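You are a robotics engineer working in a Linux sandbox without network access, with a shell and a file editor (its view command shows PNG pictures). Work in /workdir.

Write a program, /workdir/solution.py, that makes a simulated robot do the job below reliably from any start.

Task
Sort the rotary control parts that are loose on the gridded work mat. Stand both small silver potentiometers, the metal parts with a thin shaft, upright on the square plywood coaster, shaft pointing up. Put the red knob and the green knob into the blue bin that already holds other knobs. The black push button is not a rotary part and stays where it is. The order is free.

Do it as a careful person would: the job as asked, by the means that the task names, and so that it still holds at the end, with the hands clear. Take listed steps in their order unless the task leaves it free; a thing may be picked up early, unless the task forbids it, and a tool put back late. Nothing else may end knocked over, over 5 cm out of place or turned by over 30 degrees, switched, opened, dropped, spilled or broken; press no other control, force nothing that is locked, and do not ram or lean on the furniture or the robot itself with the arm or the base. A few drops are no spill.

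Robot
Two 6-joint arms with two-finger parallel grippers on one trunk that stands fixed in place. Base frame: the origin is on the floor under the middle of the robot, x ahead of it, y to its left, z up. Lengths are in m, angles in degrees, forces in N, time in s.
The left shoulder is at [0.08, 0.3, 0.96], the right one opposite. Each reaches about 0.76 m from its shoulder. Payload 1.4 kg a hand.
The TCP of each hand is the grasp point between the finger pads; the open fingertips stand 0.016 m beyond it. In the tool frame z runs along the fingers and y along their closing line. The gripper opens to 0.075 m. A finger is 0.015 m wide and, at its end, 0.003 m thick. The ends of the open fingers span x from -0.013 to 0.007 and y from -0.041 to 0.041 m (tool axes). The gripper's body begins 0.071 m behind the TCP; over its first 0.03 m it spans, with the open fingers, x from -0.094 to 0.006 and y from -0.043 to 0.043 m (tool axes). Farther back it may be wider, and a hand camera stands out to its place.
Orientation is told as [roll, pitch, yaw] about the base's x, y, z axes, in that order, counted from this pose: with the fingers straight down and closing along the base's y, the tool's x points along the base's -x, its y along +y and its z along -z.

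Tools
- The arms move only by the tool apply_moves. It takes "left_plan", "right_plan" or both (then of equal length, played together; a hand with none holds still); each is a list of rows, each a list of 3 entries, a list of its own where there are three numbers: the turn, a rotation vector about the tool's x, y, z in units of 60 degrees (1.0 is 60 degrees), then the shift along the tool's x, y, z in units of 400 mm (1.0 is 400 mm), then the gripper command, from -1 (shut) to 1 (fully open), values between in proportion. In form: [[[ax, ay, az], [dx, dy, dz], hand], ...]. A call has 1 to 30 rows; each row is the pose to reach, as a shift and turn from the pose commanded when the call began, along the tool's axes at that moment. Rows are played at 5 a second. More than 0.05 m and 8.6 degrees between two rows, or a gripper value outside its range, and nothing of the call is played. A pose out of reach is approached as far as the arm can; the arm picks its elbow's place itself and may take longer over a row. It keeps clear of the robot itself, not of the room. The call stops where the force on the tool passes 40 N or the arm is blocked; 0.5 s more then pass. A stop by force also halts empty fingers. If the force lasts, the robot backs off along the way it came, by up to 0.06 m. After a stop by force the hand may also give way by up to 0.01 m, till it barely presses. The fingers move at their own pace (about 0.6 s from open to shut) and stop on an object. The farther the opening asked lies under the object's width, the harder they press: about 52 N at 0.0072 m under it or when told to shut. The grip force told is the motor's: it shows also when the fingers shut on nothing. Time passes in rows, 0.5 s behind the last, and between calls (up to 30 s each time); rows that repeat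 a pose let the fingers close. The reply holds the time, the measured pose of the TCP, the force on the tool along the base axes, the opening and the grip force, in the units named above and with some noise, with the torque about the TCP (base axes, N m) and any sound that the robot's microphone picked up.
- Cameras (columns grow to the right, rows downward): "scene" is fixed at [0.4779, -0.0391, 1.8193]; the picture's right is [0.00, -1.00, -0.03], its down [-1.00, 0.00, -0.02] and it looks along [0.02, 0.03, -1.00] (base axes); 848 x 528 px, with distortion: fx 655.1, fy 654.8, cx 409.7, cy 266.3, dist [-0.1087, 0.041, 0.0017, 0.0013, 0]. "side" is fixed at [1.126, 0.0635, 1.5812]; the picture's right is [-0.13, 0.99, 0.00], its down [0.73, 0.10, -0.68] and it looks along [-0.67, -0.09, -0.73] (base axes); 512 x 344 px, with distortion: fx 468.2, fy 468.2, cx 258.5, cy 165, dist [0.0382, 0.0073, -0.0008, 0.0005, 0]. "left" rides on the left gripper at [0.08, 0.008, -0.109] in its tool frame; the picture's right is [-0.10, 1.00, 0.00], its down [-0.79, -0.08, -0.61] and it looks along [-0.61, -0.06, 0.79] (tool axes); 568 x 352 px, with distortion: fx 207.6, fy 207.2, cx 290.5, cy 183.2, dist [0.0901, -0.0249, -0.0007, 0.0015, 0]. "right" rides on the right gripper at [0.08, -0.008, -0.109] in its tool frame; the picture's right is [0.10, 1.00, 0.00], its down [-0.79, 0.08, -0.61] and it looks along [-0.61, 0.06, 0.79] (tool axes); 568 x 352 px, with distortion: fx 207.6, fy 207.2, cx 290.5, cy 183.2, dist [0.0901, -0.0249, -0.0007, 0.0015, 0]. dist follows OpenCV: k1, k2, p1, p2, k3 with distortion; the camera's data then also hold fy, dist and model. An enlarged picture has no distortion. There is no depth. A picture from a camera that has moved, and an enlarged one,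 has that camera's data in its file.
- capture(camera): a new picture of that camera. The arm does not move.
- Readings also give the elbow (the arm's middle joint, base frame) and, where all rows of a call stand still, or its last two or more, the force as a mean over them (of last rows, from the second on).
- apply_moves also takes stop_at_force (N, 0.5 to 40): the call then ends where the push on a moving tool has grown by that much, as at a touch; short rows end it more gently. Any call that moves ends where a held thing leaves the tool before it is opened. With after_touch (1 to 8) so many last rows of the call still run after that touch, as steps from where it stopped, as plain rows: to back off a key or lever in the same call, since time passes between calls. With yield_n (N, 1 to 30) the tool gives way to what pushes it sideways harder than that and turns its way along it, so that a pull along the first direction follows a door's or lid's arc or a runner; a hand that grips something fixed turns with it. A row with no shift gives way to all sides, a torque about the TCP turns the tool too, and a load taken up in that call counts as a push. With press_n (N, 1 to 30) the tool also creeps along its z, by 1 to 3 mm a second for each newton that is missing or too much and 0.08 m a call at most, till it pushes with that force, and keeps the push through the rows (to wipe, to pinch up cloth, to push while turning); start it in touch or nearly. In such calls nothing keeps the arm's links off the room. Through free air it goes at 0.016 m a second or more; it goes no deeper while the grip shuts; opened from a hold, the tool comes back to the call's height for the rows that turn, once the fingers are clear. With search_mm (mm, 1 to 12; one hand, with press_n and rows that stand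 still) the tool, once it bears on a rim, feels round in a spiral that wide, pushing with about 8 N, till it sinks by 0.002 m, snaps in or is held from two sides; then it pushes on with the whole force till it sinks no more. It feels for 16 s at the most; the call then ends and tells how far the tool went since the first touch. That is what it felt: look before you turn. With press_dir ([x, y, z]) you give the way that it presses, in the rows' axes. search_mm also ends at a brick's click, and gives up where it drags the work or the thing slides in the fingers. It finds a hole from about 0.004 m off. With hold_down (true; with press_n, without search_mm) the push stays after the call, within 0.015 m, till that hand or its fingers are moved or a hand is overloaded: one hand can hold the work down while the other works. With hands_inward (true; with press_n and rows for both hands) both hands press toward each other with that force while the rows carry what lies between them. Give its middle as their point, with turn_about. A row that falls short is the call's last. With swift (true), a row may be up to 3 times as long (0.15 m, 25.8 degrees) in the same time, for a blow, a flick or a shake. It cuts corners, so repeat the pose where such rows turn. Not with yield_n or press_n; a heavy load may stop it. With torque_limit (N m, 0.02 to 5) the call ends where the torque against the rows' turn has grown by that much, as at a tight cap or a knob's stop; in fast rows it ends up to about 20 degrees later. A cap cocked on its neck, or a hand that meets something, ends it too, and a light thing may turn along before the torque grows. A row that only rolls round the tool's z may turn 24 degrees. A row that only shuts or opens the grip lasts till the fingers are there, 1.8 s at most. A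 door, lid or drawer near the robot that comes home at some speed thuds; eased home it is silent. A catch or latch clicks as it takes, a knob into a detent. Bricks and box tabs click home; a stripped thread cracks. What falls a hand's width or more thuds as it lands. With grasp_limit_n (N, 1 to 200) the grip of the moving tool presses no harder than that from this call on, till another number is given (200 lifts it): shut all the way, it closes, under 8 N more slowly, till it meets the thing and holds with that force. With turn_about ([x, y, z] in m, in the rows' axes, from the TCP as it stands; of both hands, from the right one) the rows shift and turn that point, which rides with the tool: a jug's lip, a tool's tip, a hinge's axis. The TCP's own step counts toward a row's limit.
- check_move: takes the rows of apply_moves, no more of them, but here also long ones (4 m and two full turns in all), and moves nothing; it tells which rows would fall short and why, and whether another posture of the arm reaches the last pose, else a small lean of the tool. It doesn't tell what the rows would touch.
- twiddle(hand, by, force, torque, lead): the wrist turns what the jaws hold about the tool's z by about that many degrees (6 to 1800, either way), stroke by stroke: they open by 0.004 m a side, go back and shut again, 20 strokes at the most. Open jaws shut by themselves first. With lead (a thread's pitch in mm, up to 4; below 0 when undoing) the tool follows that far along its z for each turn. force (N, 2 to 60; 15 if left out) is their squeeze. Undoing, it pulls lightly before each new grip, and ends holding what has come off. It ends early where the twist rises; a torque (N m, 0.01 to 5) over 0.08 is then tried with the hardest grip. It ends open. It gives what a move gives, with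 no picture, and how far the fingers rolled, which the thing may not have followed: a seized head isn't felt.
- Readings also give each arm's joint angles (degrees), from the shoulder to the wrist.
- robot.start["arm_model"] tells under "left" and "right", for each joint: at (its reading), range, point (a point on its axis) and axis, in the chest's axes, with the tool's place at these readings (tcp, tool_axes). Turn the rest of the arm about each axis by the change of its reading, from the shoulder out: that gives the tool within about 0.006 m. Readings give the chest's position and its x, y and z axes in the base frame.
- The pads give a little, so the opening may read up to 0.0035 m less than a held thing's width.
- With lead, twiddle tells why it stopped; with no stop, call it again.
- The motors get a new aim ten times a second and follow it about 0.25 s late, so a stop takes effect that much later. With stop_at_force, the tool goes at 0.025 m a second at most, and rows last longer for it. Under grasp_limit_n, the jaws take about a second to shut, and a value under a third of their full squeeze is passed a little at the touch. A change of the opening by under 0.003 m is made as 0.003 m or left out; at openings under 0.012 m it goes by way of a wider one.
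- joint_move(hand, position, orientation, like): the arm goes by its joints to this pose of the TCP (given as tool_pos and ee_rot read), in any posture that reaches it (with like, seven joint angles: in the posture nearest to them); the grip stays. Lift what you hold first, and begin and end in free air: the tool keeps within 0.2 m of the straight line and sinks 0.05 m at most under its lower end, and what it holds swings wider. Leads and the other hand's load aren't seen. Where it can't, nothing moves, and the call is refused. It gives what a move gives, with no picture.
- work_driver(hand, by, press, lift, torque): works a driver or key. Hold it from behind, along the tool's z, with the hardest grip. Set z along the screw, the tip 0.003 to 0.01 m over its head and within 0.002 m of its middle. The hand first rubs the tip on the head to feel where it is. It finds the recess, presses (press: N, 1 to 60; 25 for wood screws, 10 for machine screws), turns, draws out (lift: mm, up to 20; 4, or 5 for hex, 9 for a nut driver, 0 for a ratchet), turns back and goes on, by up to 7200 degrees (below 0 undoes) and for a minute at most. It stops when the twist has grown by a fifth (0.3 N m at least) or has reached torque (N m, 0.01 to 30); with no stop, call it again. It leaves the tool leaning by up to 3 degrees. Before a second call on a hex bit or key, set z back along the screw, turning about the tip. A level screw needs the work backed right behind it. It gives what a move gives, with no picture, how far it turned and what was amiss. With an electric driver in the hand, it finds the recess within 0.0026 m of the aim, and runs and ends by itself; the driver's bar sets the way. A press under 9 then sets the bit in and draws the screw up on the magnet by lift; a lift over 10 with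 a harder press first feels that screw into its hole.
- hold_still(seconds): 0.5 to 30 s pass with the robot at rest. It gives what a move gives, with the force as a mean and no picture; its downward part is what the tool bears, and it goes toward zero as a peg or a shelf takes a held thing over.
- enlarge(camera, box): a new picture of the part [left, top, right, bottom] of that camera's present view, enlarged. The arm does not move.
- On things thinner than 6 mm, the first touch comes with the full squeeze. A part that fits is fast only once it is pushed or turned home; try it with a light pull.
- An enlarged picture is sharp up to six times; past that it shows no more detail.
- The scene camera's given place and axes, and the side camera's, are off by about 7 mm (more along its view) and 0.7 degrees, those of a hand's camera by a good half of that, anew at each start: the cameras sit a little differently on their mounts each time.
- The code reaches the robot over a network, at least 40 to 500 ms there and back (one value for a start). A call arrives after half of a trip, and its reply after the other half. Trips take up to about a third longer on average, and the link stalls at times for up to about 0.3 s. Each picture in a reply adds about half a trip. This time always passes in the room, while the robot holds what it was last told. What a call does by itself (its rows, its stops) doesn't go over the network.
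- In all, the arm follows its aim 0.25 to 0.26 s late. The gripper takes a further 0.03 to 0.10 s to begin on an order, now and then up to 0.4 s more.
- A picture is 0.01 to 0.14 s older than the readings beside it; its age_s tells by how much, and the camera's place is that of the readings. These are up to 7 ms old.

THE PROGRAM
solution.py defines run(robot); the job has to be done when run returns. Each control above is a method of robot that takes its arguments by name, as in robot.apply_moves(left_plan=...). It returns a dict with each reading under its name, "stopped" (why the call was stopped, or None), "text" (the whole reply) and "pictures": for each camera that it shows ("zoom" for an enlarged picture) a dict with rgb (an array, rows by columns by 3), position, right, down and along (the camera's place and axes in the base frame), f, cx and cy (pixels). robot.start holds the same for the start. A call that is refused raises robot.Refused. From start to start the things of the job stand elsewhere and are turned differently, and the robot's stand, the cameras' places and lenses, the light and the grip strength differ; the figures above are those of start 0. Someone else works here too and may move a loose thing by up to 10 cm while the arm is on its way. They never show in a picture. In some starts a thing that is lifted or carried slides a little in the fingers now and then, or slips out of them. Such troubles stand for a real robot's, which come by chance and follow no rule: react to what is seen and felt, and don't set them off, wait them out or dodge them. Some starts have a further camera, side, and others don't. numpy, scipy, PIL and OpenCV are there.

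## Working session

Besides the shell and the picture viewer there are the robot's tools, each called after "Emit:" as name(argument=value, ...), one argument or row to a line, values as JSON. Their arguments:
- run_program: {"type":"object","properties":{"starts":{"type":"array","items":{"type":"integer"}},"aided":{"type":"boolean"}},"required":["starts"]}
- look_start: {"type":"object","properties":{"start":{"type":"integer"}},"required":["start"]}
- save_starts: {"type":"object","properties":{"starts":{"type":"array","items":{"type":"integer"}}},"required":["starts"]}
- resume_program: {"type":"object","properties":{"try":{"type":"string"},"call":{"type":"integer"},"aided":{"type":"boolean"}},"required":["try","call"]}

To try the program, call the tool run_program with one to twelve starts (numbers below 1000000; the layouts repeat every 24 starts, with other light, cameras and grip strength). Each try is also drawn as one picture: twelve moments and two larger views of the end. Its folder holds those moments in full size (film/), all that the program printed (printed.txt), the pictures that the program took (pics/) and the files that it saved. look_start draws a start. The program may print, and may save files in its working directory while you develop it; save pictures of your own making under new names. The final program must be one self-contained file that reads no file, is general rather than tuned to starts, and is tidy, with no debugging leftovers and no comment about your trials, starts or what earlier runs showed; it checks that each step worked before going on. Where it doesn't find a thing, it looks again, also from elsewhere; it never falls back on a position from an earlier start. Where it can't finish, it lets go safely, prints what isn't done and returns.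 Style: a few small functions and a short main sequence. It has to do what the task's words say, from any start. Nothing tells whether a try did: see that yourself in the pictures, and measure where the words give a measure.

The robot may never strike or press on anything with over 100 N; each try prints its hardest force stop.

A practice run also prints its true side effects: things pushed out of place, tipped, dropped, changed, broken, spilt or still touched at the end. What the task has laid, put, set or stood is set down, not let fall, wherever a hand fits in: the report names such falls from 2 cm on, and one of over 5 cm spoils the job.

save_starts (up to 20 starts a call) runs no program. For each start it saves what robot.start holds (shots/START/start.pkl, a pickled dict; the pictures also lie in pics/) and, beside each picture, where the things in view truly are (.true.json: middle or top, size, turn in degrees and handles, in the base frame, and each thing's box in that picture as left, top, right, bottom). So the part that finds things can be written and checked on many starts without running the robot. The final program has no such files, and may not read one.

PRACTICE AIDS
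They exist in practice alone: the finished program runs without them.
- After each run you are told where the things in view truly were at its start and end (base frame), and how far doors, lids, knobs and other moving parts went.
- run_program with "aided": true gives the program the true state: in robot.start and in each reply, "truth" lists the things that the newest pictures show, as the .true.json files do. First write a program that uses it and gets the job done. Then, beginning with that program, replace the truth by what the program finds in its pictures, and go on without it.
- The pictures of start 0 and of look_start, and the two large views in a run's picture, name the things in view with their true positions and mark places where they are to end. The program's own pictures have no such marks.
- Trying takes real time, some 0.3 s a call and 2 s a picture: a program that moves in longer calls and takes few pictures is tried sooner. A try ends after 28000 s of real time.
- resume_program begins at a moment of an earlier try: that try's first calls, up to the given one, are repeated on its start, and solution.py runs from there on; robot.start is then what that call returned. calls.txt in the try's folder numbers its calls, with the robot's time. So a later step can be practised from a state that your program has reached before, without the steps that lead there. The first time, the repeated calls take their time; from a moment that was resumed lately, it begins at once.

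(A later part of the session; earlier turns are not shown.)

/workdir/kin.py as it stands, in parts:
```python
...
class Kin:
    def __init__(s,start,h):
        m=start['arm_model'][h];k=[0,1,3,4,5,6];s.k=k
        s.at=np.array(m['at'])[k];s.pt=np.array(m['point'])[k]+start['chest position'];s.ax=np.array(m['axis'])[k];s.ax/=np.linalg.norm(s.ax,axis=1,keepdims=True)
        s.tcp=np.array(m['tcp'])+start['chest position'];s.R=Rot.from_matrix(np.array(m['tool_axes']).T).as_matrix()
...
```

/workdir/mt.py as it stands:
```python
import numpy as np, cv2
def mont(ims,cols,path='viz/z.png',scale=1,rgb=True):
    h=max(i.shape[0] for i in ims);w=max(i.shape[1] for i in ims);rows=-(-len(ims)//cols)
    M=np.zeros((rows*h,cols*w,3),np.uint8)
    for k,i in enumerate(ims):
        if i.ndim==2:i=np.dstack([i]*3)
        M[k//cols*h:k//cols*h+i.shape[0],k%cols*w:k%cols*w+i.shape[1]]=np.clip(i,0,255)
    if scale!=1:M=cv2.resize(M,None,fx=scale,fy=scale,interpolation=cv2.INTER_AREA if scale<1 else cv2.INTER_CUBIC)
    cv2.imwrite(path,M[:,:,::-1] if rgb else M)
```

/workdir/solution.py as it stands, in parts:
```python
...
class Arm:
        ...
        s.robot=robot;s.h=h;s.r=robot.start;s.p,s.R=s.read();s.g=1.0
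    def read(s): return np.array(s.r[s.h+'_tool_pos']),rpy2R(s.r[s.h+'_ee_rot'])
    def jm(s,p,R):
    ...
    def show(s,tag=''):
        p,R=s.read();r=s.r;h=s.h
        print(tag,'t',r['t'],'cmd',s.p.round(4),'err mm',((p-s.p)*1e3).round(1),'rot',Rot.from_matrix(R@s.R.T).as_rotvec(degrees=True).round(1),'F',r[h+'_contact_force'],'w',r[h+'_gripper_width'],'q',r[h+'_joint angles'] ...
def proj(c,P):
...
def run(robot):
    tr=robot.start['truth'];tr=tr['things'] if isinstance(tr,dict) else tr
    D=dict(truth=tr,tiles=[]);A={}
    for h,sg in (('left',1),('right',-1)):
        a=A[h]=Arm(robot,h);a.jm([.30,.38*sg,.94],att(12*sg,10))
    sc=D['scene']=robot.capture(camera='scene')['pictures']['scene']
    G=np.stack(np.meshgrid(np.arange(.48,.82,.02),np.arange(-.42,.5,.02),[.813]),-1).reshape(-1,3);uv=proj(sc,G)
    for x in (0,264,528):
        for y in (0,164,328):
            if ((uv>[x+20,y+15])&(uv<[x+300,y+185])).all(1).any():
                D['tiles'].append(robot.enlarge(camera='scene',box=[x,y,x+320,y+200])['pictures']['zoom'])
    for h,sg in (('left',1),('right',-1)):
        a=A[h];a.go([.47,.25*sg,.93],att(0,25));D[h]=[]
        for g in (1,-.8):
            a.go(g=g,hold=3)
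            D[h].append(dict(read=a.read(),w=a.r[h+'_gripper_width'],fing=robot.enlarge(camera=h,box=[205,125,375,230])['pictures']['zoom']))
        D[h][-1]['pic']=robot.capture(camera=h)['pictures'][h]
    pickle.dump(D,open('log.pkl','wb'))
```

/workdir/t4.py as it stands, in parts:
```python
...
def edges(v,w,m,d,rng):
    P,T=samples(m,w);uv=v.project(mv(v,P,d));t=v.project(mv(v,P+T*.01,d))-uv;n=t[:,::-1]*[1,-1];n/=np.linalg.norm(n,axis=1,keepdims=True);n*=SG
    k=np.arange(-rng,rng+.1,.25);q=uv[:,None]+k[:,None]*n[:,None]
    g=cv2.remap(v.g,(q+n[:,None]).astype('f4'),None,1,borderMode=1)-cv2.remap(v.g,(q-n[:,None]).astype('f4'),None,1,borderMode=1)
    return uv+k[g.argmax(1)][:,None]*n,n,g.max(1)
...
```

```bash
cd /workdir
cat > build.py <<'E'
import sys,re
mode=sys.argv[1] if len(sys.argv)>1 else 'dev'
s=open('/workdir/src.py').read()
if mode=='final':s=''.join(l for l in s.splitlines(True) if not l.rstrip().endswith('# DEV'))
for extra in sys.argv[2:]:s+='\n\n'+open(extra).read()
compile(s,'solution.py','exec');open('/workdir/solution.py','w').write(s);print(len(s.splitlines()),'lines')
E
cat > src.py <<'E'
"""Stand the potentiometers on the coaster and put the red and the green knob into the bin.

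The mat's grid is the common ruler: the scene camera places the things on it, and each hand
camera tells where on it the hand truly is. Lengths are in m, joint angles in rad, yaw and tilt in degrees.
"""
from collections import namedtuple
import pickle  # DEV

import cv2
import numpy as np
from scipy import ndimage as ndi
from scipy.optimize import least_squares
from scipy.spatial.transform import Rotation as Rot
np.set_printoptions(suppress=True, linewidth=200, legacy='1.25')  # DEV
LOG = lambda *a: print(*[np.round(x, 4) if isinstance(x, (float, np.ndarray, np.floating)) else x for x in a])  # DEV

MAT = 0.813                                       # height of the mat's top
PITCH = np.array([0.0248, 0.0249])                # its grid, along x and y
AREA = np.array([[0.40, -0.60], [0.95, 0.62]])    # the part of the bench that is searched
PIXEL = 0.0007                                    # of the top views
UP = np.array([0.0, 0.0, 1.0])

Thing = namedtuple('Thing', 'name kind pos yaw')  # pos is the middle of its base


class Trouble(Exception):
    """A step did not work out, so the mat has to be looked at anew."""


# Shapes

def ring(radius, height):
    angles = np.arange(24) * np.pi / 12
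    return np.c_[radius * np.cos(angles), radius * np.sin(angles), np.full(24, height)]


def slab(profile, half_width):
    return np.array([(x, y, z) for x, z in profile for y in (-half_width, half_width)])


def spin(yaw):
    return Rot.from_euler('z', yaw, degrees=True).as_matrix()


SHAPES = {
    'pot': [np.r_[ring(0.0085, 0), ring(0.0085, 0.007)], ring(0.0085, 0.007),
            np.r_[ring(0.003, 0.007), ring(0.003, 0.022)]],
    'knob': [np.r_[ring(0.0135, 0), ring(0.0135, 0.006), ring(0.0105, 0.012)]],
    'button': [ring(0.0135, 0.016), ring(0.0105, 0.02)],
    'coaster': [slab([(-0.045, 0), (-0.045, 0.005), (0.045, 0.005), (0.045, 0)], 0.045)],
    'bin': [slab([(-0.095, 0), (-0.095, 0.042), (-0.05, 0.09), (0.095, 0.09), (0.095, 0)], 0.065)],
}
FINGER_EDGE = np.array([(3.9, 15.7, -30), (3.9, 7.7, -10.7), (3.9, 2.9, 15.7), (3.9, 1.9, 17.2),
                        (2.4, 0, 17.2), (-18.1, 0, 5), (-27, 0, -10)]) / 1000   # as the hand's camera sees it


# Pictures

class View:
    """A picture with the pose and the lens of its camera."""

    def __init__(self, pic):
        self.rgb = np.asarray(pic['rgb'], np.float32)
        self.pos = np.array(pic['position'], float)
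        self.axes = np.array([pic['right'], pic['down'], pic['along']], float)
        self.focal = np.array([pic['f'], pic.get('fy', pic['f'])], float)
        self.centre = np.array([pic['cx'], pic['cy']], float)
        if 'dist' in pic:
            lens = np.r_[np.c_[np.diag(self.focal), self.centre], [UP]]
            self.rgb = cv2.undistort(self.rgb, lens, np.array(pic['dist'], float))

    def moved(self, turn, shift):
        self.axes, self.pos = self.axes @ turn.T, self.pos + shift
        return self

    def project(self, points):
        local = (points - self.pos) @ self.axes.T
        return local[..., :2] / np.maximum(local[..., 2:], 1e-3) * self.focal + self.centre

    def inset(self, uv):
        return np.minimum(uv, np.array(self.rgb.shape[1::-1]) - 1 - uv).min(-1)

    def rays(self, uv):
        return (np.asarray(uv) - self.centre) / self.focal @ self.axes[:2] + self.axes[2]

    def on_mat(self, uv, height=0.0):
        """The places on the mat under the points that these pixels show at that height."""
        rays = self.rays(uv)
        return self.pos + rays * (self.pos[2] - MAT - height) / np.maximum(-rays[..., 2:], 1e-6) - height * UP


def sample(image, uv):
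    return cv2.remap(image, uv.astype(np.float32), None, cv2.INTER_LINEAR)


def top_view(views):
    """Join pictures of one camera into one that looks straight down on the bench."""
    pos = views[0].pos
    shape = ((AREA[1] - AREA[0]) / PIXEL).astype(int)
    cy, cx = (AREA[1] - pos[:2]) / PIXEL
    top = View(dict(rgb=np.zeros((*shape, 3)), position=pos, right=[0, -1, 0], down=[-1, 0, 0], along=-UP,
                    f=(pos[2] - MAT) / PIXEL, cx=cx, cy=cy))
    points, best = top.on_mat(np.dstack(np.indices(shape)[::-1])), np.zeros(shape)
    for view in views:
        uv = view.project(points)
        inset = view.inset(uv)
        top.rgb[inset > best] = sample(view.rgb, uv)[inset > best]
        best = np.maximum(best, inset)
    return top


def line_points(view, turns=24):
    """Points on thin, faint, grey lines: their pixels, directions and strengths."""
    grey = np.log(view.rgb.mean(2) + 10)
    y, x = np.mgrid[-12:13, -12:13]
    bank = []
    for a in np.arange(turns) * np.pi / turns:
        across, along = (x * np.cos(a) + y * np.sin(a)) / 1.3, (y * np.cos(a) - x * np.sin(a)) / 5
        bell = np.exp(-(across ** 2 + along ** 2) / 2)
        kernel = bell * (np.average(across ** 2, weights=bell) - across ** 2)
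        bank.append(cv2.filter2D(grey, -1, (2 * kernel / np.abs(kernel).sum()).astype(np.float32)))
    bank = np.array(bank)
    strength, smooth = bank.max(0), cv2.GaussianBlur(view.rgb, (0, 0), 1.5)
    other = (ndi.gaussian_gradient_magnitude(grey, 1.2) > 0.045) | (smooth.min(2) < 0.5 * smooth.max(2))
    v, u = np.nonzero(~ndi.maximum_filter(other, 9, mode='constant', cval=True) & (strength > 0.01))
    i, peak = bank[:, v, u].argmax(0), strength[v, u]

    def vertex(before, after):
        return 0.5 * (before - after) / (before + after - 2 * peak - 1e-9)

    angle = (i + vertex(bank[i - 1, v, u], bank[(i + 1) % turns, v, u])) * np.pi / turns
    du, dv = np.cos(angle), np.sin(angle)
    before, after = [ndi.map_coordinates(strength, [v + s * dv, u + s * du], order=1) for s in (-1, 1)]
    crest, offset = (peak > before) & (peak >= after), vertex(before, after)
    return np.c_[u + offset * du, v + offset * dv][crest], np.c_[-dv, du][crest], peak[crest]


def square_up(view, uv, along):
    """The turn of the camera that lays the lines along x and y; the rays to them, and the axis that each crosses."""
    rays = view.rays(uv)
    planes = np.cross(rays, view.rays(uv + along))
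    rays, planes = [a / np.linalg.norm(a, axis=1, keepdims=True) for a in (rays, planes)]

    def slant(turn):
        axes = Rot.from_rotvec(turn).as_matrix()[:2].T
        return np.abs(planes @ axes) / np.sqrt(1 - (rays @ axes) ** 2)

    turn = np.zeros(3)
    for scale in (0.15, 0.08, 0.04, 0.03):
        turn = least_squares(lambda t: np.r_[slant(t).min(1) / scale, t / 0.1], turn, loss='arctan', max_nfev=10).x
    straight = slant(turn).min(1) < 0.09
    return turn, rays[straight], slant(turn).argmax(1)[straight]


def fit_grid(view, usable):
    """The camera's turn from its stated pose, and its place: x and y from a crossing of the grid, and z."""
    uv, along, strength = line_points(view)
    keep = np.flatnonzero(usable(view.on_mat(uv)))
    if len(keep) < 300:
        raise Trouble('too little of the grid is in view')
    keep = keep[strength[keep] >= np.median(strength[keep])][::1 + len(keep) // 8000]
    turn, rays, axis = square_up(view, uv[keep], along[keep])

    def cells(turn, height):
        turned = Rot.from_rotvec(turn).apply(rays)
        return turned[np.arange(len(axis)), axis] / -turned[:, 2] * height / PITCH[axis]

    heights, trials = view.pos[2] - MAT + np.arange(-0.025, 0.025, 0.0005), []
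    heights = heights[heights > 0.7 * heights.mean()]
    for tip in np.mgrid[-1:2, -1:2, 0:1].reshape(3, -1).T * 0.014:
        beat = np.exp(2j * np.pi * cells(turn + tip, heights[:, None])) @ np.eye(2)[axis]
        i = np.abs(beat).sum(1).argmax()
        trials.append((np.abs(beat[i]).sum(), *(turn + tip), *(-np.angle(beat[i]) / (2 * np.pi)), heights[i]))
    pose = np.array(max(trials)[1:])
    pixels = view.focal[0] * PITCH[axis] * -rays[:, 2] / np.hypot(pose[5], cells(pose[:3], pose[5]) * PITCH[axis])

    def miss(pose):
        return ((cells(pose[:3], pose[5]) + pose[3 + axis] + 0.5) % 1 - 0.5) * pixels

    for scale in (3, 1.5, 0.8):
        pose = least_squares(miss, pose, loss='arctan', f_scale=scale, x_scale=[1, 1, 1, 4, 4, 0.1], max_nfev=15).x
    on_line = np.abs(miss(pose)) < 0.8
    LOG('    grid', np.bincount(axis[on_line], minlength=2), round(on_line.mean(), 2), 'turn', np.degrees(pose[:3]).round(2), 'h', pose[5])  # DEV
    if on_line.mean() < 0.5 or np.bincount(axis[on_line], minlength=2).min() < 50:
        raise Trouble('the grid is not clear')
    return Rot.from_rotvec(pose[:3]).as_matrix(), np.r_[pose[3:5] * PITCH, pose[5] + MAT]


def best_shift(view, points, tangents, shifts, gap):
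    """The shift that lays an outline best on edges of the picture, and how well, from 0 to 1."""
    normals = (view.project(points + 0.01 * tangents) - view.project(points))[:, ::-1] * [1, -1]
    normals /= np.linalg.norm(normals, axis=1, keepdims=True) + 1e-12
    uv = view.project(points + shifts[:, None])
    inner, outer = [np.log(sample(view.rgb, uv + s * gap * normals) + 15) for s in (-1, 1)]
    scores = np.tanh(np.linalg.norm(inner - outer, axis=-1) / 0.6).mean(-1)
    return shifts[scores.argmax()], scores.max()


def trace(view, corners):
    """Points at even steps along a line through corners, and its direction at each."""
    run = np.r_[0, np.linalg.norm(np.diff(view.project(corners), axis=0), axis=1).cumsum()]
    steps = np.linspace(0, run[-1], int(np.clip(run[-1] / 1.5, 8, 100)), endpoint=False)
    i, part = np.divmod(np.interp(steps, run, np.arange(len(run))), 1)
    tangents = np.diff(corners, axis=0)[i.astype(int)]
    return corners[i.astype(int)] + part[:, None] * tangents, tangents


def silhouette(view, thing):
    traces = []
    for part in SHAPES[thing.kind]:
        part = part @ spin(thing.yaw).T + thing.pos
        hull = cv2.convexHull(view.project(part).astype(np.float32), returnPoints=False)[:, 0]
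        traces.append(trace(view, part[np.r_[hull, hull[0]]]))
    return [np.vstack(a) for a in zip(*traces)]


def match(view, thing, span, turn=0):
    """The thing moved to where its silhouette fits the picture best, and how well it fits."""
    square = np.mgrid[-10:11, -10:11, 0:1].reshape(3, -1).T / 10
    for span, turn, gap in ((span, turn, 1.2 + 80 * span), (span / 4, turn / 10, 1.2)):
        turned = [thing._replace(yaw=thing.yaw + a) for a in np.unique(np.linspace(-turn, turn, 21))]
        shift, score, thing = max(((*best_shift(view, *silhouette(view, t), span * square, gap), t) for t in turned),
                                  key=lambda trial: trial[1])
        thing = thing._replace(pos=thing.pos + shift)
    return thing, score
E
cat > src_arm.py <<'E'


# Arms

LINKS = np.array([0.264, 0.2522, 0.074])          # upper arm, forearm, wrist
HAND = np.array([0.0437, 0, 0.1665])              # from the wrist to the TCP, tool axes
DOWN = np.diag([-1.0, 1, -1])
LIMITS = np.radians([[-90, -80, 8, -85, -80, -110], [90, 110, 155, 85, 80, 110]])
ELBOW_CRANK = np.radians(13.76)
FRICTION = np.radians([[-0.25, -1.1, -0.65, -0.75, -0.3, -0.3], [0.25, 0.8, 0.65, 0.3, 0.3, 0.3]])
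FULL_OPENING = 0.075
TIP = np.array([0.001, 0, 0.010])                 # middle of the pads' ends, tool axes
TIP_SIZE = 0.006                                  # from there to their edges


def attitude(yaw, tilt):
    """The tool's axes with level jaws and the fingers tilted forward."""
    return Rot.from_euler('ZY', np.stack(np.broadcast_arrays(yaw, -tilt), -1), degrees=True).as_matrix() @ DOWN


def turn_between(a, b):
    """Rotation vectors from a to b, in a's axes."""
    return Rot.from_matrix(np.swapaxes(a, -1, -2) @ b).as_rotvec()


class Arm:
    """One arm. Its joint angles q are as the motors read them; its poses are the true ones over the mat."""

    def __init__(self, robot, hand):
        self.robot, self.hand = robot, hand
        self.side = 1 if hand == 'left' else -1
        self.shoulder = np.array(robot.start['chest position']) + [0.06, 0.3 * self.side, 0]
        self.lag = FRICTION.copy()
        self.error = np.zeros(9)
        self.sightings = []
        self.camera = np.array([0.08, 0.008 * self.side, -0.109])
        self.opening = FULL_OPENING
        self.read(robot.start)

    def forward(self, q):
        pitch = q[..., 1:4].cumsum(-1)
        reach = 0.02 + np.sin(pitch) @ LINKS
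        wrist = np.stack([reach * np.cos(q[..., 0]), reach * np.sin(q[..., 0]), np.cos(pitch) @ LINKS], -1)
        rot = (Rot.from_euler('ZYX', np.stack([q[..., 0], pitch[..., 2] - np.pi, q[..., 4]], -1))
               * Rot.from_rotvec(q[..., 5:] * UP)).as_matrix() @ DOWN
        return self.shoulder + wrist + rot @ HAND, rot

    def inverse(self, pos, rot):
        x, y, z = np.moveaxis(pos - rot @ HAND - self.shoulder, -1, 0)
        yaw = np.arctan2(y, x)
        local = Rot.from_rotvec(-yaw[..., None] * UP) * Rot.from_matrix(rot @ DOWN)
        pitch, roll, twist = local.as_euler('YXZ').T
        out, up = np.hypot(x, y) - 0.02 + LINKS[2] * np.sin(pitch), z + LINKS[2] * np.cos(pitch)
        bend = np.arccos(np.clip((out ** 2 + up ** 2 - LINKS[:2] @ LINKS[:2]) / (2 * LINKS[:2].prod()), -1, 1))
        upper = np.arctan2(out, up) - np.arctan2(LINKS[1] * np.sin(bend), LINKS[0] + LINKS[1] * np.cos(bend))
        return np.stack([yaw, upper, bend, pitch + np.pi - upper - bend, roll, twist], -1)

    def pose(self, q):
        pos, rot = self.forward(q + self.error[:6])
        return pos + self.error[6:], rot

    def joints(self, pos, rot):
        return self.inverse(pos - self.error[6:], rot) - self.error[:6]

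    def reaches(self, q):
        q = q - [0, 0, 0, ELBOW_CRANK, 0, 0]
        return ((q > LIMITS[0]) & (q < LIMITS[1])).all(-1)

    def read(self, reply):
        self.reply = reply  # DEV
        self.width = reply[self.hand + '_gripper_width']
        self.reading = (np.array(reply[self.hand + '_tool_pos']),
                        Rot.from_euler('xyz', reply[self.hand + '_ee_rot'], degrees=True).as_matrix() @ DOWN)
        self.q = self.inverse(*self.reading)

    def reset(self):
        """Command the pose that the arm is in, so that the commanded pose is known."""
        self.aim = pos, rot = self.reading
        angles = Rot.from_matrix(rot @ DOWN).as_euler('xyz', degrees=True)
        self.read(self.robot.joint_move(hand=self.hand, position=pos.tolist(), orientation=angles.tolist()))

    def play(self, path, **options):
        """Command these joint angles, one a row."""
        for first in range(0, len(path), 30):
            pos, rot = self.forward(path[first:first + 30])
            turns, shifts = np.degrees(turn_between(self.aim[1], rot)) / 60, (pos - self.aim[0]) @ self.aim[1] / 0.4
            grip = 2 * self.opening / FULL_OPENING - 1
            rows = [[turn.tolist(), shift.tolist(), grip] for turn, shift in zip(turns, shifts)]
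            reply = self.robot.apply_moves(**{self.hand + '_plan': rows}, **options)
            self.aim = pos[-1], rot[-1]
            self.read(reply)
            if reply['stopped']:
                self.reset()
                raise Trouble(f"the {self.hand} arm was stopped: {reply['stopped']}")

    def move(self, goal, step=0.025, learn=True):
        """Go straight in the joints. Each joint is led by what its friction made it lag last time it went that way."""
        way = (goal > self.q).astype(int), np.arange(6)
        length = np.abs(goal - self.q) @ [0.7, 0.5, 0.3, 0.2, 0.2, 0.2]
        rows = int(length / 1.3 / step) + 2
        path = self.q + np.r_[np.linspace(0, 1, rows), 1][:, None] * (goal - self.q) + self.lag[way]
        self.play(path)
        if learn:
            self.lag[way] = np.clip(path[-1] - self.q, FRICTION[way] - 0.012, FRICTION[way] + 0.012)
        LOG('    move', rows, 'err mm', ((self.pose(self.q)[0] - self.pose(goal)[0]) * 1e3).round(1), 'dq', np.degrees(self.q - goal).round(2), 'way', way[0], 'lag', np.degrees(path[-1] - self.q).round(2), 'bend', round(np.degrees(self.q[2])), 'F', self.reply[self.hand + '_contact_force'])  # DEV

    def settle(self, pos, rot, within=0.001):
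        goal = self.joints(pos, rot)
        for _ in range(5):
            if np.linalg.norm(self.pose(self.q)[0] - pos) < within:
                break
            self.move(goal, 0.006)

    def grip(self, opening):
        """Move the jaws while the joints are commanded to where they are, and so press on nothing."""
        self.opening = opening
        self.play(np.tile(self.q + FRICTION.mean(0), (6, 1)), grasp_limit_n=30)

    def look(self, box=None):
        """A picture from the hand, or a part of it enlarged, with the camera where it is reckoned to be."""
        reply = self.robot.enlarge(camera=self.hand, box=box) if box else self.robot.capture(camera=self.hand)
        view = View(reply['pictures']['zoom' if box else self.hand])
        pos, rot = self.pose(self.q)
        return view.moved(rot @ self.reading[1].T, pos + rot @ self.camera - view.pos)

    def find_camera(self):
        """Measure where the camera sits on the hand, from the outlines of the open fingers."""
        view = self.look([205, 125, 375, 230])
        pos, rot = self.pose(self.q)
        fingers = [(FINGER_EDGE + [0, self.width / 2, 0]) * [1, side, 1] @ rot.T + pos for side in (-1, 1)]
        tips = np.array([finger[3] for finger in fingers])
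        square, offset = np.mgrid[-20:21, -20:21].reshape(2, -1).T / 20 @ view.axes[:2], np.zeros(3)
        for span, gap in ((0.012, 3), (0.002, 1.5), (0.001, 1.5)):
            shifts, scores = zip(*[best_shift(view, *trace(view, f + offset), span * square, gap) for f in fingers])
            seen = view.project(tips + offset + shifts)
            fit = least_squares(lambda shift: (view.project(tips + shift) - seen).ravel(), offset)
            offset = fit.x
        LOG('    fingers', (offset @ rot * 1e3).round(1), np.array(scores).round(2), np.abs(fit.fun).max())  # DEV
        if min(scores) < 0.25 or np.abs(fit.fun).max() > 4 or np.linalg.norm(offset) > 0.025:
            raise Trouble('the fingers are not clear in the picture')
        self.camera = self.camera - offset @ rot

    def locate(self, mat):
        """Find the hand's true pose on the grid, and fit the joints' errors to it. Gives the picture."""
        view = self.look()
        pos, rot = self.pose(self.q)

        def usable(points):
            rays = (points - view.pos) @ rot
            at_fingers = self.camera - rays * 0.073 / np.minimum(rays[:, :1], -1e-6)
            hidden = (at_fingers[:, 2] < 0.022) & (np.abs(at_fingers[:, 1]) < 0.075)
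            near = np.linalg.norm(rays, axis=1) < min(0.3, 5 * (view.pos[2] - MAT))
            return near & ~hidden & mat.covers(points)

        turn, place = fit_grid(view, usable)
        shift = place + np.r_[mat.crossing, 0] - view.pos
        shift[:2] = (shift[:2] + PITCH / 2) % PITCH - PITCH / 2
        view.moved(turn, shift)
        if not self.sightings:
            view.moved(np.eye(3), mat.cell_shift(view, usable))
        self.sightings.append((self.q, view.pos - turn @ rot @ self.camera, turn @ rot))
        self.fit_error()
        LOG('    locate: camera', (shift * 1e3).round(1), 'tcp', ((self.sightings[-1][1] - pos) * 1e3).round(1), 'left', ((self.pose(self.q)[0] - self.sightings[-1][1]) * 1e3).round(1), 'dq', np.degrees(self.error[:6]).round(1), (self.error[6:] * 1e3).round(1))  # DEV
        return view

    def fit_error(self):
        """Offsets of the joints and of the base that explain the sightings, above all the last."""
        q, pos, rot = map(np.array, zip(*self.sightings))
        weights = np.r_[np.ones(len(q) - 1) / np.sqrt(len(q)), 20][:, None]

        def miss(error):
            reckoned = self.forward(q + error[:6])
            misses = np.c_[(reckoned[0] + error[6:] - pos) / 0.003, turn_between(rot, reckoned[1]) / 0.015]
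            return np.r_[(weights * misses).ravel(), error[:6] / 0.03, error[6:] / 0.008]

        self.error = least_squares(miss, self.error).x


# The mat

class Mat:
    """The mat as the scene camera shows it."""

    def __init__(self, robot):
        self.robot = robot
        self.turn, self.shift = np.eye(3), np.zeros(3)
        self.find_edges(self.look())
        self.turn, place = fit_grid(self.top, self.covers)
        self.crossing, self.shift[2] = self.top.pos[:2] - place[:2], place[2] - self.top.pos[2]
        self.find_edges(self.look())

    def look(self):
        whole = View(self.robot.start['pictures']['scene'])
        size = np.array(whole.rgb.shape[1::-1])
        places = whole.project(np.mgrid[0.47:0.86:0.02, -0.45:0.53:0.02, MAT:1].reshape(3, -1).T)
        tiles = np.unique((places[whole.inset(places) > 0] * 3 // size), axis=0)
        boxes = [np.r_[tile * 0.31 * size, (tile * 0.31 + 0.38) * size].astype(int).tolist() for tile in tiles]
        zooms = [self.robot.enlarge(camera='scene', box=box)['pictures']['zoom'] for box in boxes]
        self.top = top_view([View(zoom).moved(self.turn, self.shift) for zoom in zooms])
        return self.top

    def find_edges(self, top):
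        plain = ndi.uniform_filter(colours(top)['mat'].astype(np.float32), 21) > 0.5
        labels, _ = ndi.label(plain)
        places = top.on_mat(np.argwhere(labels == np.bincount(labels[plain]).argmax())[::10, ::-1])[:, :2]
        self.edges = np.percentile(places, [1, 99], axis=0)
        LOG('mat edges', self.edges.ravel())  # DEV

    def covers(self, points, margin=0.0):
        return ((points[..., :2] > self.edges[0] + margin) & (points[..., :2] < self.edges[1] - margin)).all(-1)

    def cell_shift(self, view, usable):
        """By how many whole cells of the grid a view has to move to show the same print as the scene camera."""
        points = np.mgrid[-0.1:0.3:0.002, -0.25:0.25:0.002, 0:1][..., 0].transpose(1, 2, 0) + [*view.pos[:2], MAT]
        valid = usable(points.reshape(-1, 3)).reshape(points.shape[:2]) & (view.inset(view.project(points)) > 5)

        def detail(view, points):
            grey = np.log(sample(cv2.blur(view.rgb.mean(2), (3, 3)), view.project(points)) + 15)
            return (grey - cv2.GaussianBlur(grey, (0, 0), 4))[valid]

        shifts = np.mgrid[-2:3, -2:3, 0:1].reshape(3, -1).T * [*PITCH, 0]
        scores = np.array([np.corrcoef(detail(view, points), detail(self.top, points + s))[0, 1] for s in shifts])
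        LOG('    cell', shifts[scores.argmax()], np.sort(scores)[::-1][:3].round(2))  # DEV
        if not scores.max() > np.sort(scores)[-2] + 0.05:
            raise Trouble('the print on the mat is not clear')
        return shifts[scores.argmax()]


def colours(top):
    """Masks of the colours that matter, judged against the mat's own."""
    small = cv2.resize(top.rgb, None, fx=1 / 8, fy=1 / 8, interpolation=cv2.INTER_AREA)
    mat = np.median(small[small.min(2) > 0], axis=0)
    rgb = cv2.GaussianBlur(top.rgb, (0, 0), 0.8) / mat + 0.1
    r, g, b = rgb.transpose(2, 0, 1)
    light, grey = rgb.mean(2), rgb.max(2) < 1.2 * rgb.min(2)
    local = light / cv2.resize(ndi.median_filter(small.mean(2) / mat.mean() + 0.1, 11), light.shape[::-1])
    return dict(mat=grey & (light > 0.6) & (light < 1.8), wood=(light > 1.6) & (r > b),
                blue=b > 1.4 * np.maximum(r, g), red=r > 1.7 * np.maximum(g, b), green=g > 1.35 * np.maximum(r, b),
                silver=4 * (ndi.minimum_filter(np.maximum(local, light), 3) - 1.05) * grey, dark=5 * (0.95 - local),
                brown=(r > 1.15 * b) & (r > 1.08 * g) & (r < 1.6 * g))
E
cat src_arm.py >> src.py; rm src_arm.py
cat > e1.py <<'E'
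def run(robot):
    arms = [Arm(robot, h) for h in ('left', 'right')]
    for a in arms:
        LOG(a.hand, np.degrees(a.q).round(2), robot.start[a.hand + '_joint angles'])
        a.reset()
        a.move(a.joints(np.array([.30, .38 * a.side, .94]), attitude(12 * a.side, 10)))
    mat = Mat(robot)
    tr = robot.start['truth']; tr = tr['things'] if isinstance(tr, dict) else tr
    obs = [np.array((t.get('centre') or t['top'])[:2]) for t in tr]
    for a in arms:
        a.move(a.joints(np.array([.47, .2 * a.side, .94]), attitude(0, 25)))
        a.find_camera(); a.locate(mat)
    a = arms[0]
    for tilt, r in ((10, .47), (30, .56), (46, .655)):
        c = [a.shoulder[:2] + r * np.array([np.cos(y), np.sin(y)]) for y in np.radians(np.arange(-10, 25, 2))]
        c = max((p for p in c if mat.covers(p, .015)), key=lambda p: min(np.linalg.norm(o - p - [k, 0]) for o in obs for k in (0, -.06, -.12)), default=None)
        if c is None: continue
        yaw = np.degrees(np.arctan2(c[1] - .3, c[0] - .06)); R = attitude(yaw, tilt)
        at = lambda h, back=0: np.r_[c - [back, 0], MAT + h] - R @ [.007, 0, .016]
        a.opening = .012
        LOG('tilt', tilt, c)
        a.move(a.joints(at(.07, .03), R)); a.move(a.joints(at(.04, .012), R)); a.locate(mat)
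        a.move(a.joints(at(.02, .005), R), .006); a.locate(mat)
        a.settle(at(.008), R)
        for h in (.004, 0, -.004, -.008):
            a.move(a.joints(at(h), R), .006, learn=False)
            p, Q = a.pose(a.q); LOG('  want', h, 'corner', (p + Q @ [.007, 0, .016])[2] - MAT)
        if tilt < 40:
            a.locate(mat); p, Q = a.pose(a.q); LOG('  TOUCH', tilt, 'corner', (p + Q @ [.007, 0, .016])[2] - MAT)
        a.move(a.joints(at(.07, .03), R))
E
python build.py dev e1.py; python - <<'E'
import sys;sys.path.insert(0,'/workdir')
import pickle,numpy as np
from src import *
class R:start=pickle.load(open('/workdir/shots/5/start.pkl','rb'))
for h in('left','right'):
    a=Arm(R,h);print(np.degrees(a.q).round(2),R.start[h+'_joint angles'],a.forward(a.q)[0],a.reading[0],a.reaches(a.q))
    print(np.degrees(a.joints(np.array([.30,.38*a.side,.94]),attitude(12*a.side,10))))
m=Mat.__new__(Mat)
for st,(top,*_) in pickle.load(open('/workdir/viz/tops.pkl','rb')).items():
    v=View(dict(rgb=top.rgb,position=top.pos,right=top.axes[0],down=top.axes[1],along=top.axes[2],f=top.focal[0],cx=top.centre[0],cy=top.centre[1]));m.find_edges(v)
E
```

```text
497 lines
[ 52.03  26.74  80.01  73.25   0.64 -51.94] [-52.0, 26.8, 0.0, 93.7, 59.5, 90.6, -51.9] [0.2487 0.6009 0.883 ] [0.2487 0.6009 0.883 ] True
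[ 18.08863343  -3.21540482 102.14285678  71.12782877  -1.05535099  -5.9968126 ]
[ 0.15 26.56 79.52 73.82 -0.3   0.25] [0.2, 26.6, 0.0, 93.3, 60.0, 90.3, -0.3] [ 0.397  -0.3002  0.8857] [ 0.397  -0.3002  0.8857] True
[-18.08863343  -3.21540482 102.14285678  71.12782877   1.05535099   5.9968126 ]
mat edges [ 0.502  -0.4153  0.9458  0.6116]
mat edges [ 0.481  -0.2935  0.943   0.6123]
mat edges [ 0.4621 -0.2998  0.9458  0.6123]
mat edges [ 0.5328 -0.3152  0.9465  0.6116]
mat edges [ 0.4838 -0.3796  0.9451  0.6116]
mat edges [ 0.4824 -0.5847  0.9458  0.431 ]
mat edges [ 0.5293 -0.5875  0.9458  0.543 ]
mat edges [ 0.4852 -0.3607  0.9444  0.6116]
mat edges [ 0.481  -0.3047  0.9458  0.5899]
mat edges [ 0.446  -0.3915  0.9451  0.6123]
mat edges [ 0.4593 -0.2893  0.9458  0.6081]
mat edges [ 0.4887 -0.584   0.9451  0.5185]
```

Emit:
run_program(
  starts=[0,50,62],
  aided=true,
)

```text
start 0: the program ran to its end; ended at 102 s after 64 calls; force stops 0; side effects: none; picture: runs/009_start0/film.png
truly, at the start (base frame, m): potentiometer middle [0.555, 0.0, 0.824], turned -115.0 degrees; plywood coaster middle [0.62, 0.239, 0.815], turned -132.0 degrees; potentiometer middle [0.602, 0.151, 0.824], turned 122.0 degrees; molded knob middle [0.553, -0.275, 0.819], turned -22.0 degrees; bin for knobs top [0.705, -0.221, 0.816], turned -90.0 degrees; molded knob middle [0.533, -0.174, 0.819], turned -163.0 degrees; molded knob middle [0.634, -0.255, 0.822], turned -94.0 degrees; molded knob middle [0.634, -0.217, 0.822], turned -87.0 degrees; molded knob middle [0.634, -0.18, 0.822], turned -94.0 degrees; molded knob middle [0.67, -0.253, 0.822], turned -91.0 degrees; molded knob middle [0.67, -0.217, 0.822], turned -88.0 degrees; molded knob middle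 [0.67, -0.18, 0.822], turned -90.0 degrees; arcade button middle [0.555, -0.041, 0.823], turned -90.0 degrees; bin for knobs middle [0.705, -0.221, 0.858], turned -90.0 degrees; middle cabinet first drawer middle [0.697, 0.4, 0.595], slid to 0.0 (shut 0.0, open 0.383)
truly, at the end (base frame, m): potentiometer middle [0.555, 0.0, 0.824], turned -115.0 degrees; plywood coaster middle [0.62, 0.239, 0.815], turned -132.0 degrees; potentiometer middle [0.602, 0.151, 0.824], turned 122.0 degrees; molded knob middle [0.553, -0.275, 0.819], turned -22.0 degrees; bin for knobs top [0.705, -0.221, 0.816], turned -90.0 degrees; molded knob middle [0.533, -0.174, 0.819], turned -163.0 degrees; molded knob middle [0.634, -0.18, 0.822], turned -94.0 degrees; molded knob middle [0.634, -0.217, 0.822], turned -87.0 degrees; molded knob middle [0.634, -0.255, 0.822], turned -94.0 degrees; arcade button middle [0.555, -0.041, 0.823], turned -90.0 degrees; molded knob middle [0.67, -0.18, 0.822], turned -90.0 degrees; molded knob middle [0.67, -0.217, 0.822], turned -88.0 degrees; molded knob middle [0.67, -0.253, 0.822], turned -91.0 degrees; bin for knobs middle [0.705, -0.221, 0.858], turned -90.0 degrees; middle cabinet first drawer middle [0.697, 0.4, 0.595], slid to 0.0 (shut 0.0, open 0.383); gridded work mat middle [0.785, 0.024, 0.811], turned -90.0 degrees
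truly, parts that move: middle cabinet first drawer slides from 0 (shut) to 383 (open) mm: 0 at the start, 0 to 0 on the way, 0 at the end; middle cabinet second drawer slides from 0 (shut) to 383 (open) mm: 0 at the start, 0 to 0 on the way, 0 at the end
-0.7 -0.8  2.3] [-8.6 -7.  -3.2]
  TOUCH 30 corner -0.0009
    move 6 err mm [-1.6  1.2 -2.8] dq [ 0.21 -0.13  0.83 -0.62 -0.12 -0.22] way [1 0 1 1 0 0] lag [ 0.19 -0.38 -0.63  1.13 -0.24 -0.11] bend 48 F [5.7, 1.7, 1.3]
tilt 46 [0.6585 0.5664]
    move 8 err mm [0.6 1.1 0.8] dq [ 0.06  0.06 -0.17 -0.13 -0.   -0.04] way [0 1 0 0 0 1] lag [-0.18  0.64 -0.07 -0.35 -0.24 -0.02] bend 36 F [-12.8, -5.8, -2.1]
    move 5 err mm [-0.2  0.  -1.2] dq [ 0.04 -0.08  0.44 -0.38 -0.2  -0.24] way [0 1 0 0 1 1] lag [-0.22  0.72 -0.51  0.04  0.27  0.22] bend 30 F [-5.2, -2.0, 0.0]
    grid [599 635] 1.0 turn [-0.15  0.59  0.24] h 0.0748
    locate: camera [-1.2  3.  -0.4] tcp [-1.7  3.5 -1.8] left [0. 0. 0.] dq [ 0.3 -0.2  0.3 -0.2 -0.8  2.2] [-7.3 -6.6 -1.7]
    move 7 err mm [-0.8 -0.6 -1.8] dq [-0.    0.31 -0.47  0.63 -0.13 -0.33] way [0 1 0 0 1 1] lag [-0.22  0.41 -0.04 -0.69  0.4   0.55] bend 29 F [-7.0, -3.7, 0.5]
    grid [617 566] 0.94 turn [-0.08  0.14 -0.1 ] h 0.0558
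    locate: camera [-0.1  0.2  0. ] tcp [-0.  -0.1 -0.4] left [0. 0. 0.] dq [ 0.3 -0.1  0.3 -0.1 -0.9  2.1] [-7.1 -6.1 -1. ]
    move 6 err mm [2.  0.3 1.3] dq [-0.02 -0.1   0.27 -0.8   0.04  0.44] way [0 1 0 0 1 1] lag [-0.19  0.51 -0.31  0.11  0.37  0.1 ] bend 28 F [2.1, 1.0, 1.7]
    move 2 err mm [-2.3  1.5 -0.3] dq [ 0.23  0.16 -0.56  0.96 -0.08  0.15] way [1 1 0 1 0 0] lag [-0.05  0.35  0.26  0.03 -0.16 -0.26] bend 27 F [-11.8, -5.2, 0.5]
    move 3 err mm [-0.   0.3 -0.5] dq [-0.03 -0.03  0.2  -0.24  0.18 -0.13] way [0 0 1 0 1 0] lag [-0.16 -0.38 -0.24  0.17  0.19 -0.13] bend 28 F [13.1, 6.3, -1.1]
    move 2 err mm [0.2 0.4 1.9] dq [ 0.03  0.12 -0.7   0.62 -0.01 -0.03] way [1 1 1 0 0 1] lag [-0.08  0.23  0.66 -0.68 -0.15  0.14] bend 28 F [-3.9, -1.2, 1.1]
  want 0.004 corner 0.0059
    move 3 err mm [2.3 0.5 4.8] dq [-0.06  0.13 -1.08  0.5   0.06 -0.02] way [0 1 1 0 1 1] lag [-0.11  0.22  1.04 -0.56  0.13  0.13] bend 28 F [1.8, 0.5, 1.6]
  want 0 corner 0.0048
    move 3 err mm [2.3 0.9 4.3] dq [-0.02  0.35 -1.46  0.76  0.03 -0.05] way [1 1 1 0 0 1] lag [-0.03  0.    1.42 -0.82 -0.19  0.15] bend 28 F [1.2, 0.9, 1.5]
  want -0.004 corner 0.0003
    move 4 err mm [5.  2.5 6.4] dq [ 0.   -0.02 -0.51 -1.03  0.07 -0.02] way [1 0 1 0 0 1] lag [-0.05 -0.39  0.47  0.96 -0.23  0.12] bend 29 F [-0.9, -0.2, -0.6]
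  want -0.008 corner -0.0015
    move 8 err mm [ 2.2 -2.6 -6.6] dq [-0.39  0.82 -0.22 -0.28  0.36  0.1 ] way [1 0 1 1 0 0] lag [ 0.34 -1.24  0.18  0.31 -0.52 -0.24] bend 38 F [2.0, 0.1, -1.2]

start 50: the program ran to its end; ended at 113 s after 73 calls; force stops 0; side effects: none; picture: runs/009_start50/film.png
truly, at the start (base frame, m): potentiometer middle [0.675, 0.165, 0.824], turned -97.0 degrees; plywood coaster middle [0.782, 0.207, 0.815], turned -27.0 degrees; potentiometer middle [0.557, 0.251, 0.824], turned 45.0 degrees; molded knob middle [0.569, -0.032, 0.819], turned -20.0 degrees; bin for knobs top [0.726, -0.08, 0.816], turned -90.0 degrees; molded knob middle [0.712, 0.085, 0.819], turned -106.0 degrees; arcade button middle [0.576, 0.1, 0.823], turned -90.0 degrees; molded knob middle [0.655, -0.114, 0.822], turned -94.0 degrees; molded knob middle [0.655, -0.076, 0.822], turned -87.0 degrees; molded knob middle [0.691, -0.112, 0.822], turned -91.0 degrees; molded knob middle [0.655, -0.039, 0.822], turned -94.0 degrees; molded knob middle [0.691, -0.076, 0.822], turned -88.0 degrees; molded knob middle [0.691, -0.039, 0.822], turned -90.0 degrees; bin for knobs middle [0.726, -0.08, 0.858], turned -90.0 degrees; gridded work mat middle [0.806, 0.165, 0.811], turned -90.0 degrees
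truly, at the end (base frame, m): potentiometer middle [0.675, 0.165, 0.824], turned -97.0 degrees; plywood coaster middle [0.782, 0.207, 0.815], turned -27.0 degrees; potentiometer middle [0.557, 0.251, 0.824], turned 45.0 degrees; molded knob middle [0.569, -0.032, 0.819], turned -20.0 degrees; bin for knobs top [0.726, -0.08, 0.816], turned -90.0 degrees; molded knob middle [0.712, 0.085, 0.819], turned -106.0 degrees; molded knob middle [0.655, -0.114, 0.822], turned -94.0 degrees; molded knob middle [0.655, -0.076, 0.822], turned -87.0 degrees; molded knob middle [0.691, -0.112, 0.822], turned -91.0 degrees; molded knob middle [0.655, -0.039, 0.822], turned -94.0 degrees; molded knob middle [0.691, -0.076, 0.822], turned -88.0 degrees; molded knob middle [0.691, -0.039, 0.822], turned -90.0 degrees; bin for knobs middle [0.726, -0.08, 0.858], turned -90.0 degrees; arcade button middle [0.576, 0.1, 0.823], turned -90.0 degrees; middle cabinet first drawer middle [0.797, 0.5, 0.595], slid to 0.0 (shut 0.0, open 0.383)
truly, parts that move: middle cabinet first drawer slides from 0 (shut) to 383 (open) mm: 0 at the start, 0 to 0 on the way, 0 at the end; middle cabinet second drawer slides from 0 (shut) to 383 (open) mm: 0 at the start, 0 to 0 on the way, 0 at the end
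0 0 1] lag [ 0.08  0.87 -0.48 -0.19 -0.02  0.16] bend 40 F [-7.1, -3.8, -0.7]
    move 5 err mm [-2.1  0.2 -2.7] dq [ 0.23 -0.11  0.6  -0.09 -0.6  -0.28] way [0 1 0 0 1 1] lag [-0.34  0.97 -1.08 -0.09  0.64  0.44] bend 35 F [-7.3, -3.4, 0.0]
    grid [1309 1115] 0.93 turn [-0.17  0.38 -0.12] h 0.0694
    locate: camera [-0.5  2.3 -2. ] tcp [-0.5  2.  -2.9] left [0. 0. 0.] dq [-1.1  0.3 -0.  -0.3  3.  -0.4] [ -1.2 -10.7  -0.9]
    move 8 err mm [2.5 1.1 1.5] dq [-0.08  0.84 -1.9   0.92  0.28 -0.  ] way [0 1 0 0 1 1] lag [-0.26  0.13  0.83 -1.01  0.36  0.44] bend 31 F [-4.8, -1.7, 1.2]
    grid [680 464] 0.89 turn [ 0.02 -0.02 -0.08] h 0.0545
    locate: camera [0.6 0.2 0.1] tcp [0.6 0.1 0.1] left [0. 0. 0.] dq [-1.2  0.3 -0.1 -0.3  3.  -0.4] [ -0.9 -10.   -0.8]
    move 4 err mm [3.1 0.2 7.1] dq [-0.1  -0.7   0.43 -0.92  0.06  0.16] way [0 1 1 0 0 1] lag [-0.16  0.83  0.27 -0.09 -0.07  0.28] bend 32 F [0.2, -0.1, 2.0]
    move 3 err mm [-0.   1.7  0.7] dq [ 0.09  0.04 -0.15 -0.04  0.09 -0.39] way [1 1 0 1 0 0] lag [-0.    0.79  0.19  0.38 -0.16 -0.11] bend 32 F [3.1, 0.8, 1.8]
    move 2 err mm [-1.5 -1.4  1.5] dq [-0.06 -0.17 -0.3   1.01 -0.06 -0.15] way [0 0 1 1 0 1] lag [-0.1  -1.01  0.57 -0.63 -0.1   0.43] bend 31 F [8.1, 3.5, 0.2]
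    move 3 err mm [-3.1 -0.8 -6.7] dq [ 0.02 -0.03  1.2  -0.49  0.27  0.57] way [1 1 1 0 1 1] lag [-0.02  0.82 -0.63  0.39  0.09 -0.14] bend 33 F [-2.3, -2.0, 0.4]
    move 3 err mm [-2.  -1.4 -8.7] dq [-0.03 -0.17  2.21 -1.82  0.    0.11] way [0 1 0 1 0 0] lag [-0.07  0.99 -2.17  1.43 -0.1  -0.22] bend 34 F [5.7, 2.8, -0.1]
    move 4 err mm [0.1 0.1 1.3] dq [ 0.04 -0.13  0.    0.05 -0.11 -0.  ] way [1 1 0 1 0 0] lag [-0.06  1.12 -1.34  0.94  0.01 -0.21] bend 32 F [-7.8, -3.5, -0.3]
  want 0.004 corner 0.0053
    move 3 err mm [ 0.8  0.7 -1.3] dq [ 0.03  0.4  -0.44 -0.03 -0.01  0.  ] way [0 1 1 0 1 1] lag [-0.1   0.59  0.4  -0.03  0.1  -0.14] bend 32 F [-3.9, -1.1, 1.1]
  want 0 corner -0.0013
    move 3 err mm [1.8 1.1 3.4] dq [-0.03 -0.18 -0.03 -0.45  0.18 -0.1 ] way [0 0 1 0 1 0] lag [-0.04 -0.83 -0.    0.39 -0.1  -0.12] bend 33 F [9.1, 3.2, 0.0]
  want -0.004 corner -0.0005
    move 3 err mm [3.9 2.5 5.9] dq [ 0.04  0.04 -0.76 -0.45  0.03 -0.14] way [1 1 1 0 0 1] lag [-0.06  0.95  0.72  0.39 -0.14  0.  ] bend 33 F [-11.5, -6.1, 1.7]
  want -0.008 corner -0.002
    move 8 err mm [-1.  -2.1  2.6] dq [-0.14 -0.69  0.69 -0.02 -0.   -0.09] way [1 0 1 1 0 0] lag [ 0.12 -0.33 -0.73  1.01 -0.1  -0.12] bend 42 F [3.4, 0.6, -0.9]

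start 62: the program crashed; ended at 26 s after 23 calls; force stops 0; side effects: none; picture: runs/009_start62/film.png
truly, at the start (base frame, m): potentiometer middle [0.623, 0.137, 0.824], turned -57.0 degrees; plywood coaster middle [0.731, 0.131, 0.815], turned -74.0 degrees; potentiometer middle [0.584, 0.105, 0.824], turned 179.0 degrees; molded knob middle [0.581, -0.184, 0.819], turned -117.0 degrees; bin for knobs top [0.755, -0.268, 0.816], turned -90.0 degrees; molded knob middle [0.615, -0.3, 0.819], turned -16.0 degrees; molded knob middle [0.684, -0.302, 0.822], turned -94.0 degrees; molded knob middle [0.684, -0.264, 0.822], turned -87.0 degrees; molded knob middle [0.684, -0.227, 0.822], turned -94.0 degrees; arcade button middle [0.605, -0.088, 0.823], turned -90.0 degrees; molded knob middle [0.72, -0.3, 0.822], turned -91.0 degrees; molded knob middle [0.72, -0.264, 0.822], turned -88.0 degrees; molded knob middle [0.72, -0.227, 0.822], turned -90.0 degrees; bin for knobs middle [0.755, -0.268, 0.858], turned -90.0 degrees
truly, at the end (base frame, m): potentiometer middle [0.623, 0.137, 0.824], turned -57.0 degrees; plywood coaster middle [0.731, 0.131, 0.815], turned -74.0 degrees; potentiometer middle [0.584, 0.105, 0.824], turned 179.0 degrees; molded knob middle [0.581, -0.184, 0.819], turned -117.0 degrees; bin for knobs top [0.755, -0.268, 0.816], turned -90.0 degrees; molded knob middle [0.615, -0.3, 0.819], turned -16.0 degrees; arcade button middle [0.605, -0.088, 0.823], turned -90.0 degrees; molded knob middle [0.684, -0.302, 0.822], turned -94.0 degrees; molded knob middle [0.684, -0.264, 0.822], turned -87.0 degrees; molded knob middle [0.684, -0.227, 0.822], turned -94.0 degrees; molded knob middle [0.72, -0.3,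 0.822], turned -91.0 degrees; gridded work mat middle [0.835, -0.023, 0.811], turned -90.0 degrees
left [-0.32 26.57 79.67 73.76 -0.4  -0.28] [0.3, 26.7, 0.0, 93.3, 60.0, 89.6, -0.3]
    move 21 err mm [ 1.2 -0.1  1.2] dq [-0.03 -0.73  0.41 -0.67 -0.1   0.05] way [1 0 1 0 0 0] lag [ 0.28 -0.37  0.24 -0.08 -0.2  -0.35] bend 103 F [3.3, -0.6, 1.6]
right [ 0.29 26.75 79.56 73.68 -0.5   0.31] [0.3, 26.8, 0.0, 93.3, 59.9, 90.5, -0.3]
    move 21 err mm [ 1.  -0.4  1.2] dq [-0.01 -0.65  0.34 -0.59 -0.   -0.  ] way [0 0 1 0 1 1] lag [-0.24 -0.45  0.31 -0.16  0.3   0.3 ] bend 102 F [3.3, -0.8, 0.2]
mat edges [ 0.5279 -0.5875  0.9458  0.5409]
    grid [364 597] 0.74 turn [ 0.13 -0.06 -0.16] h 1.0287
mat edges [ 0.5293 -0.5868  0.9458  0.5437]
    move 29 err mm [-0.3 -0.4 -0.7] dq [ 0.01  0.12 -0.04  0.08 -0.23 -0.17] way [0 1 0 0 1 1] lag [-0.26  0.68 -0.61 -0.15  0.53  0.47] bend 77 F [-4.2, 1.6, -1.8]
    fingers [ 2.6 -5.6  4.2] [0.6  0.67] 0.8557
Traceback (most recent call last):
  File "solution.py", line 479, in run
    a.find_camera(); a.locate(mat)
                     ~~~~~~~~^^^^^
  File "solution.py", line 380, in locate
    turn, place = fit_grid(view, usable)
                  ~~~~~~~~^^^^^^^^^^^^^^
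  File "solution.py", line 160, in fit_grid
    raise Trouble('too little of the grid is in view')
<run_path>.Trouble: too little of the grid is in view
```

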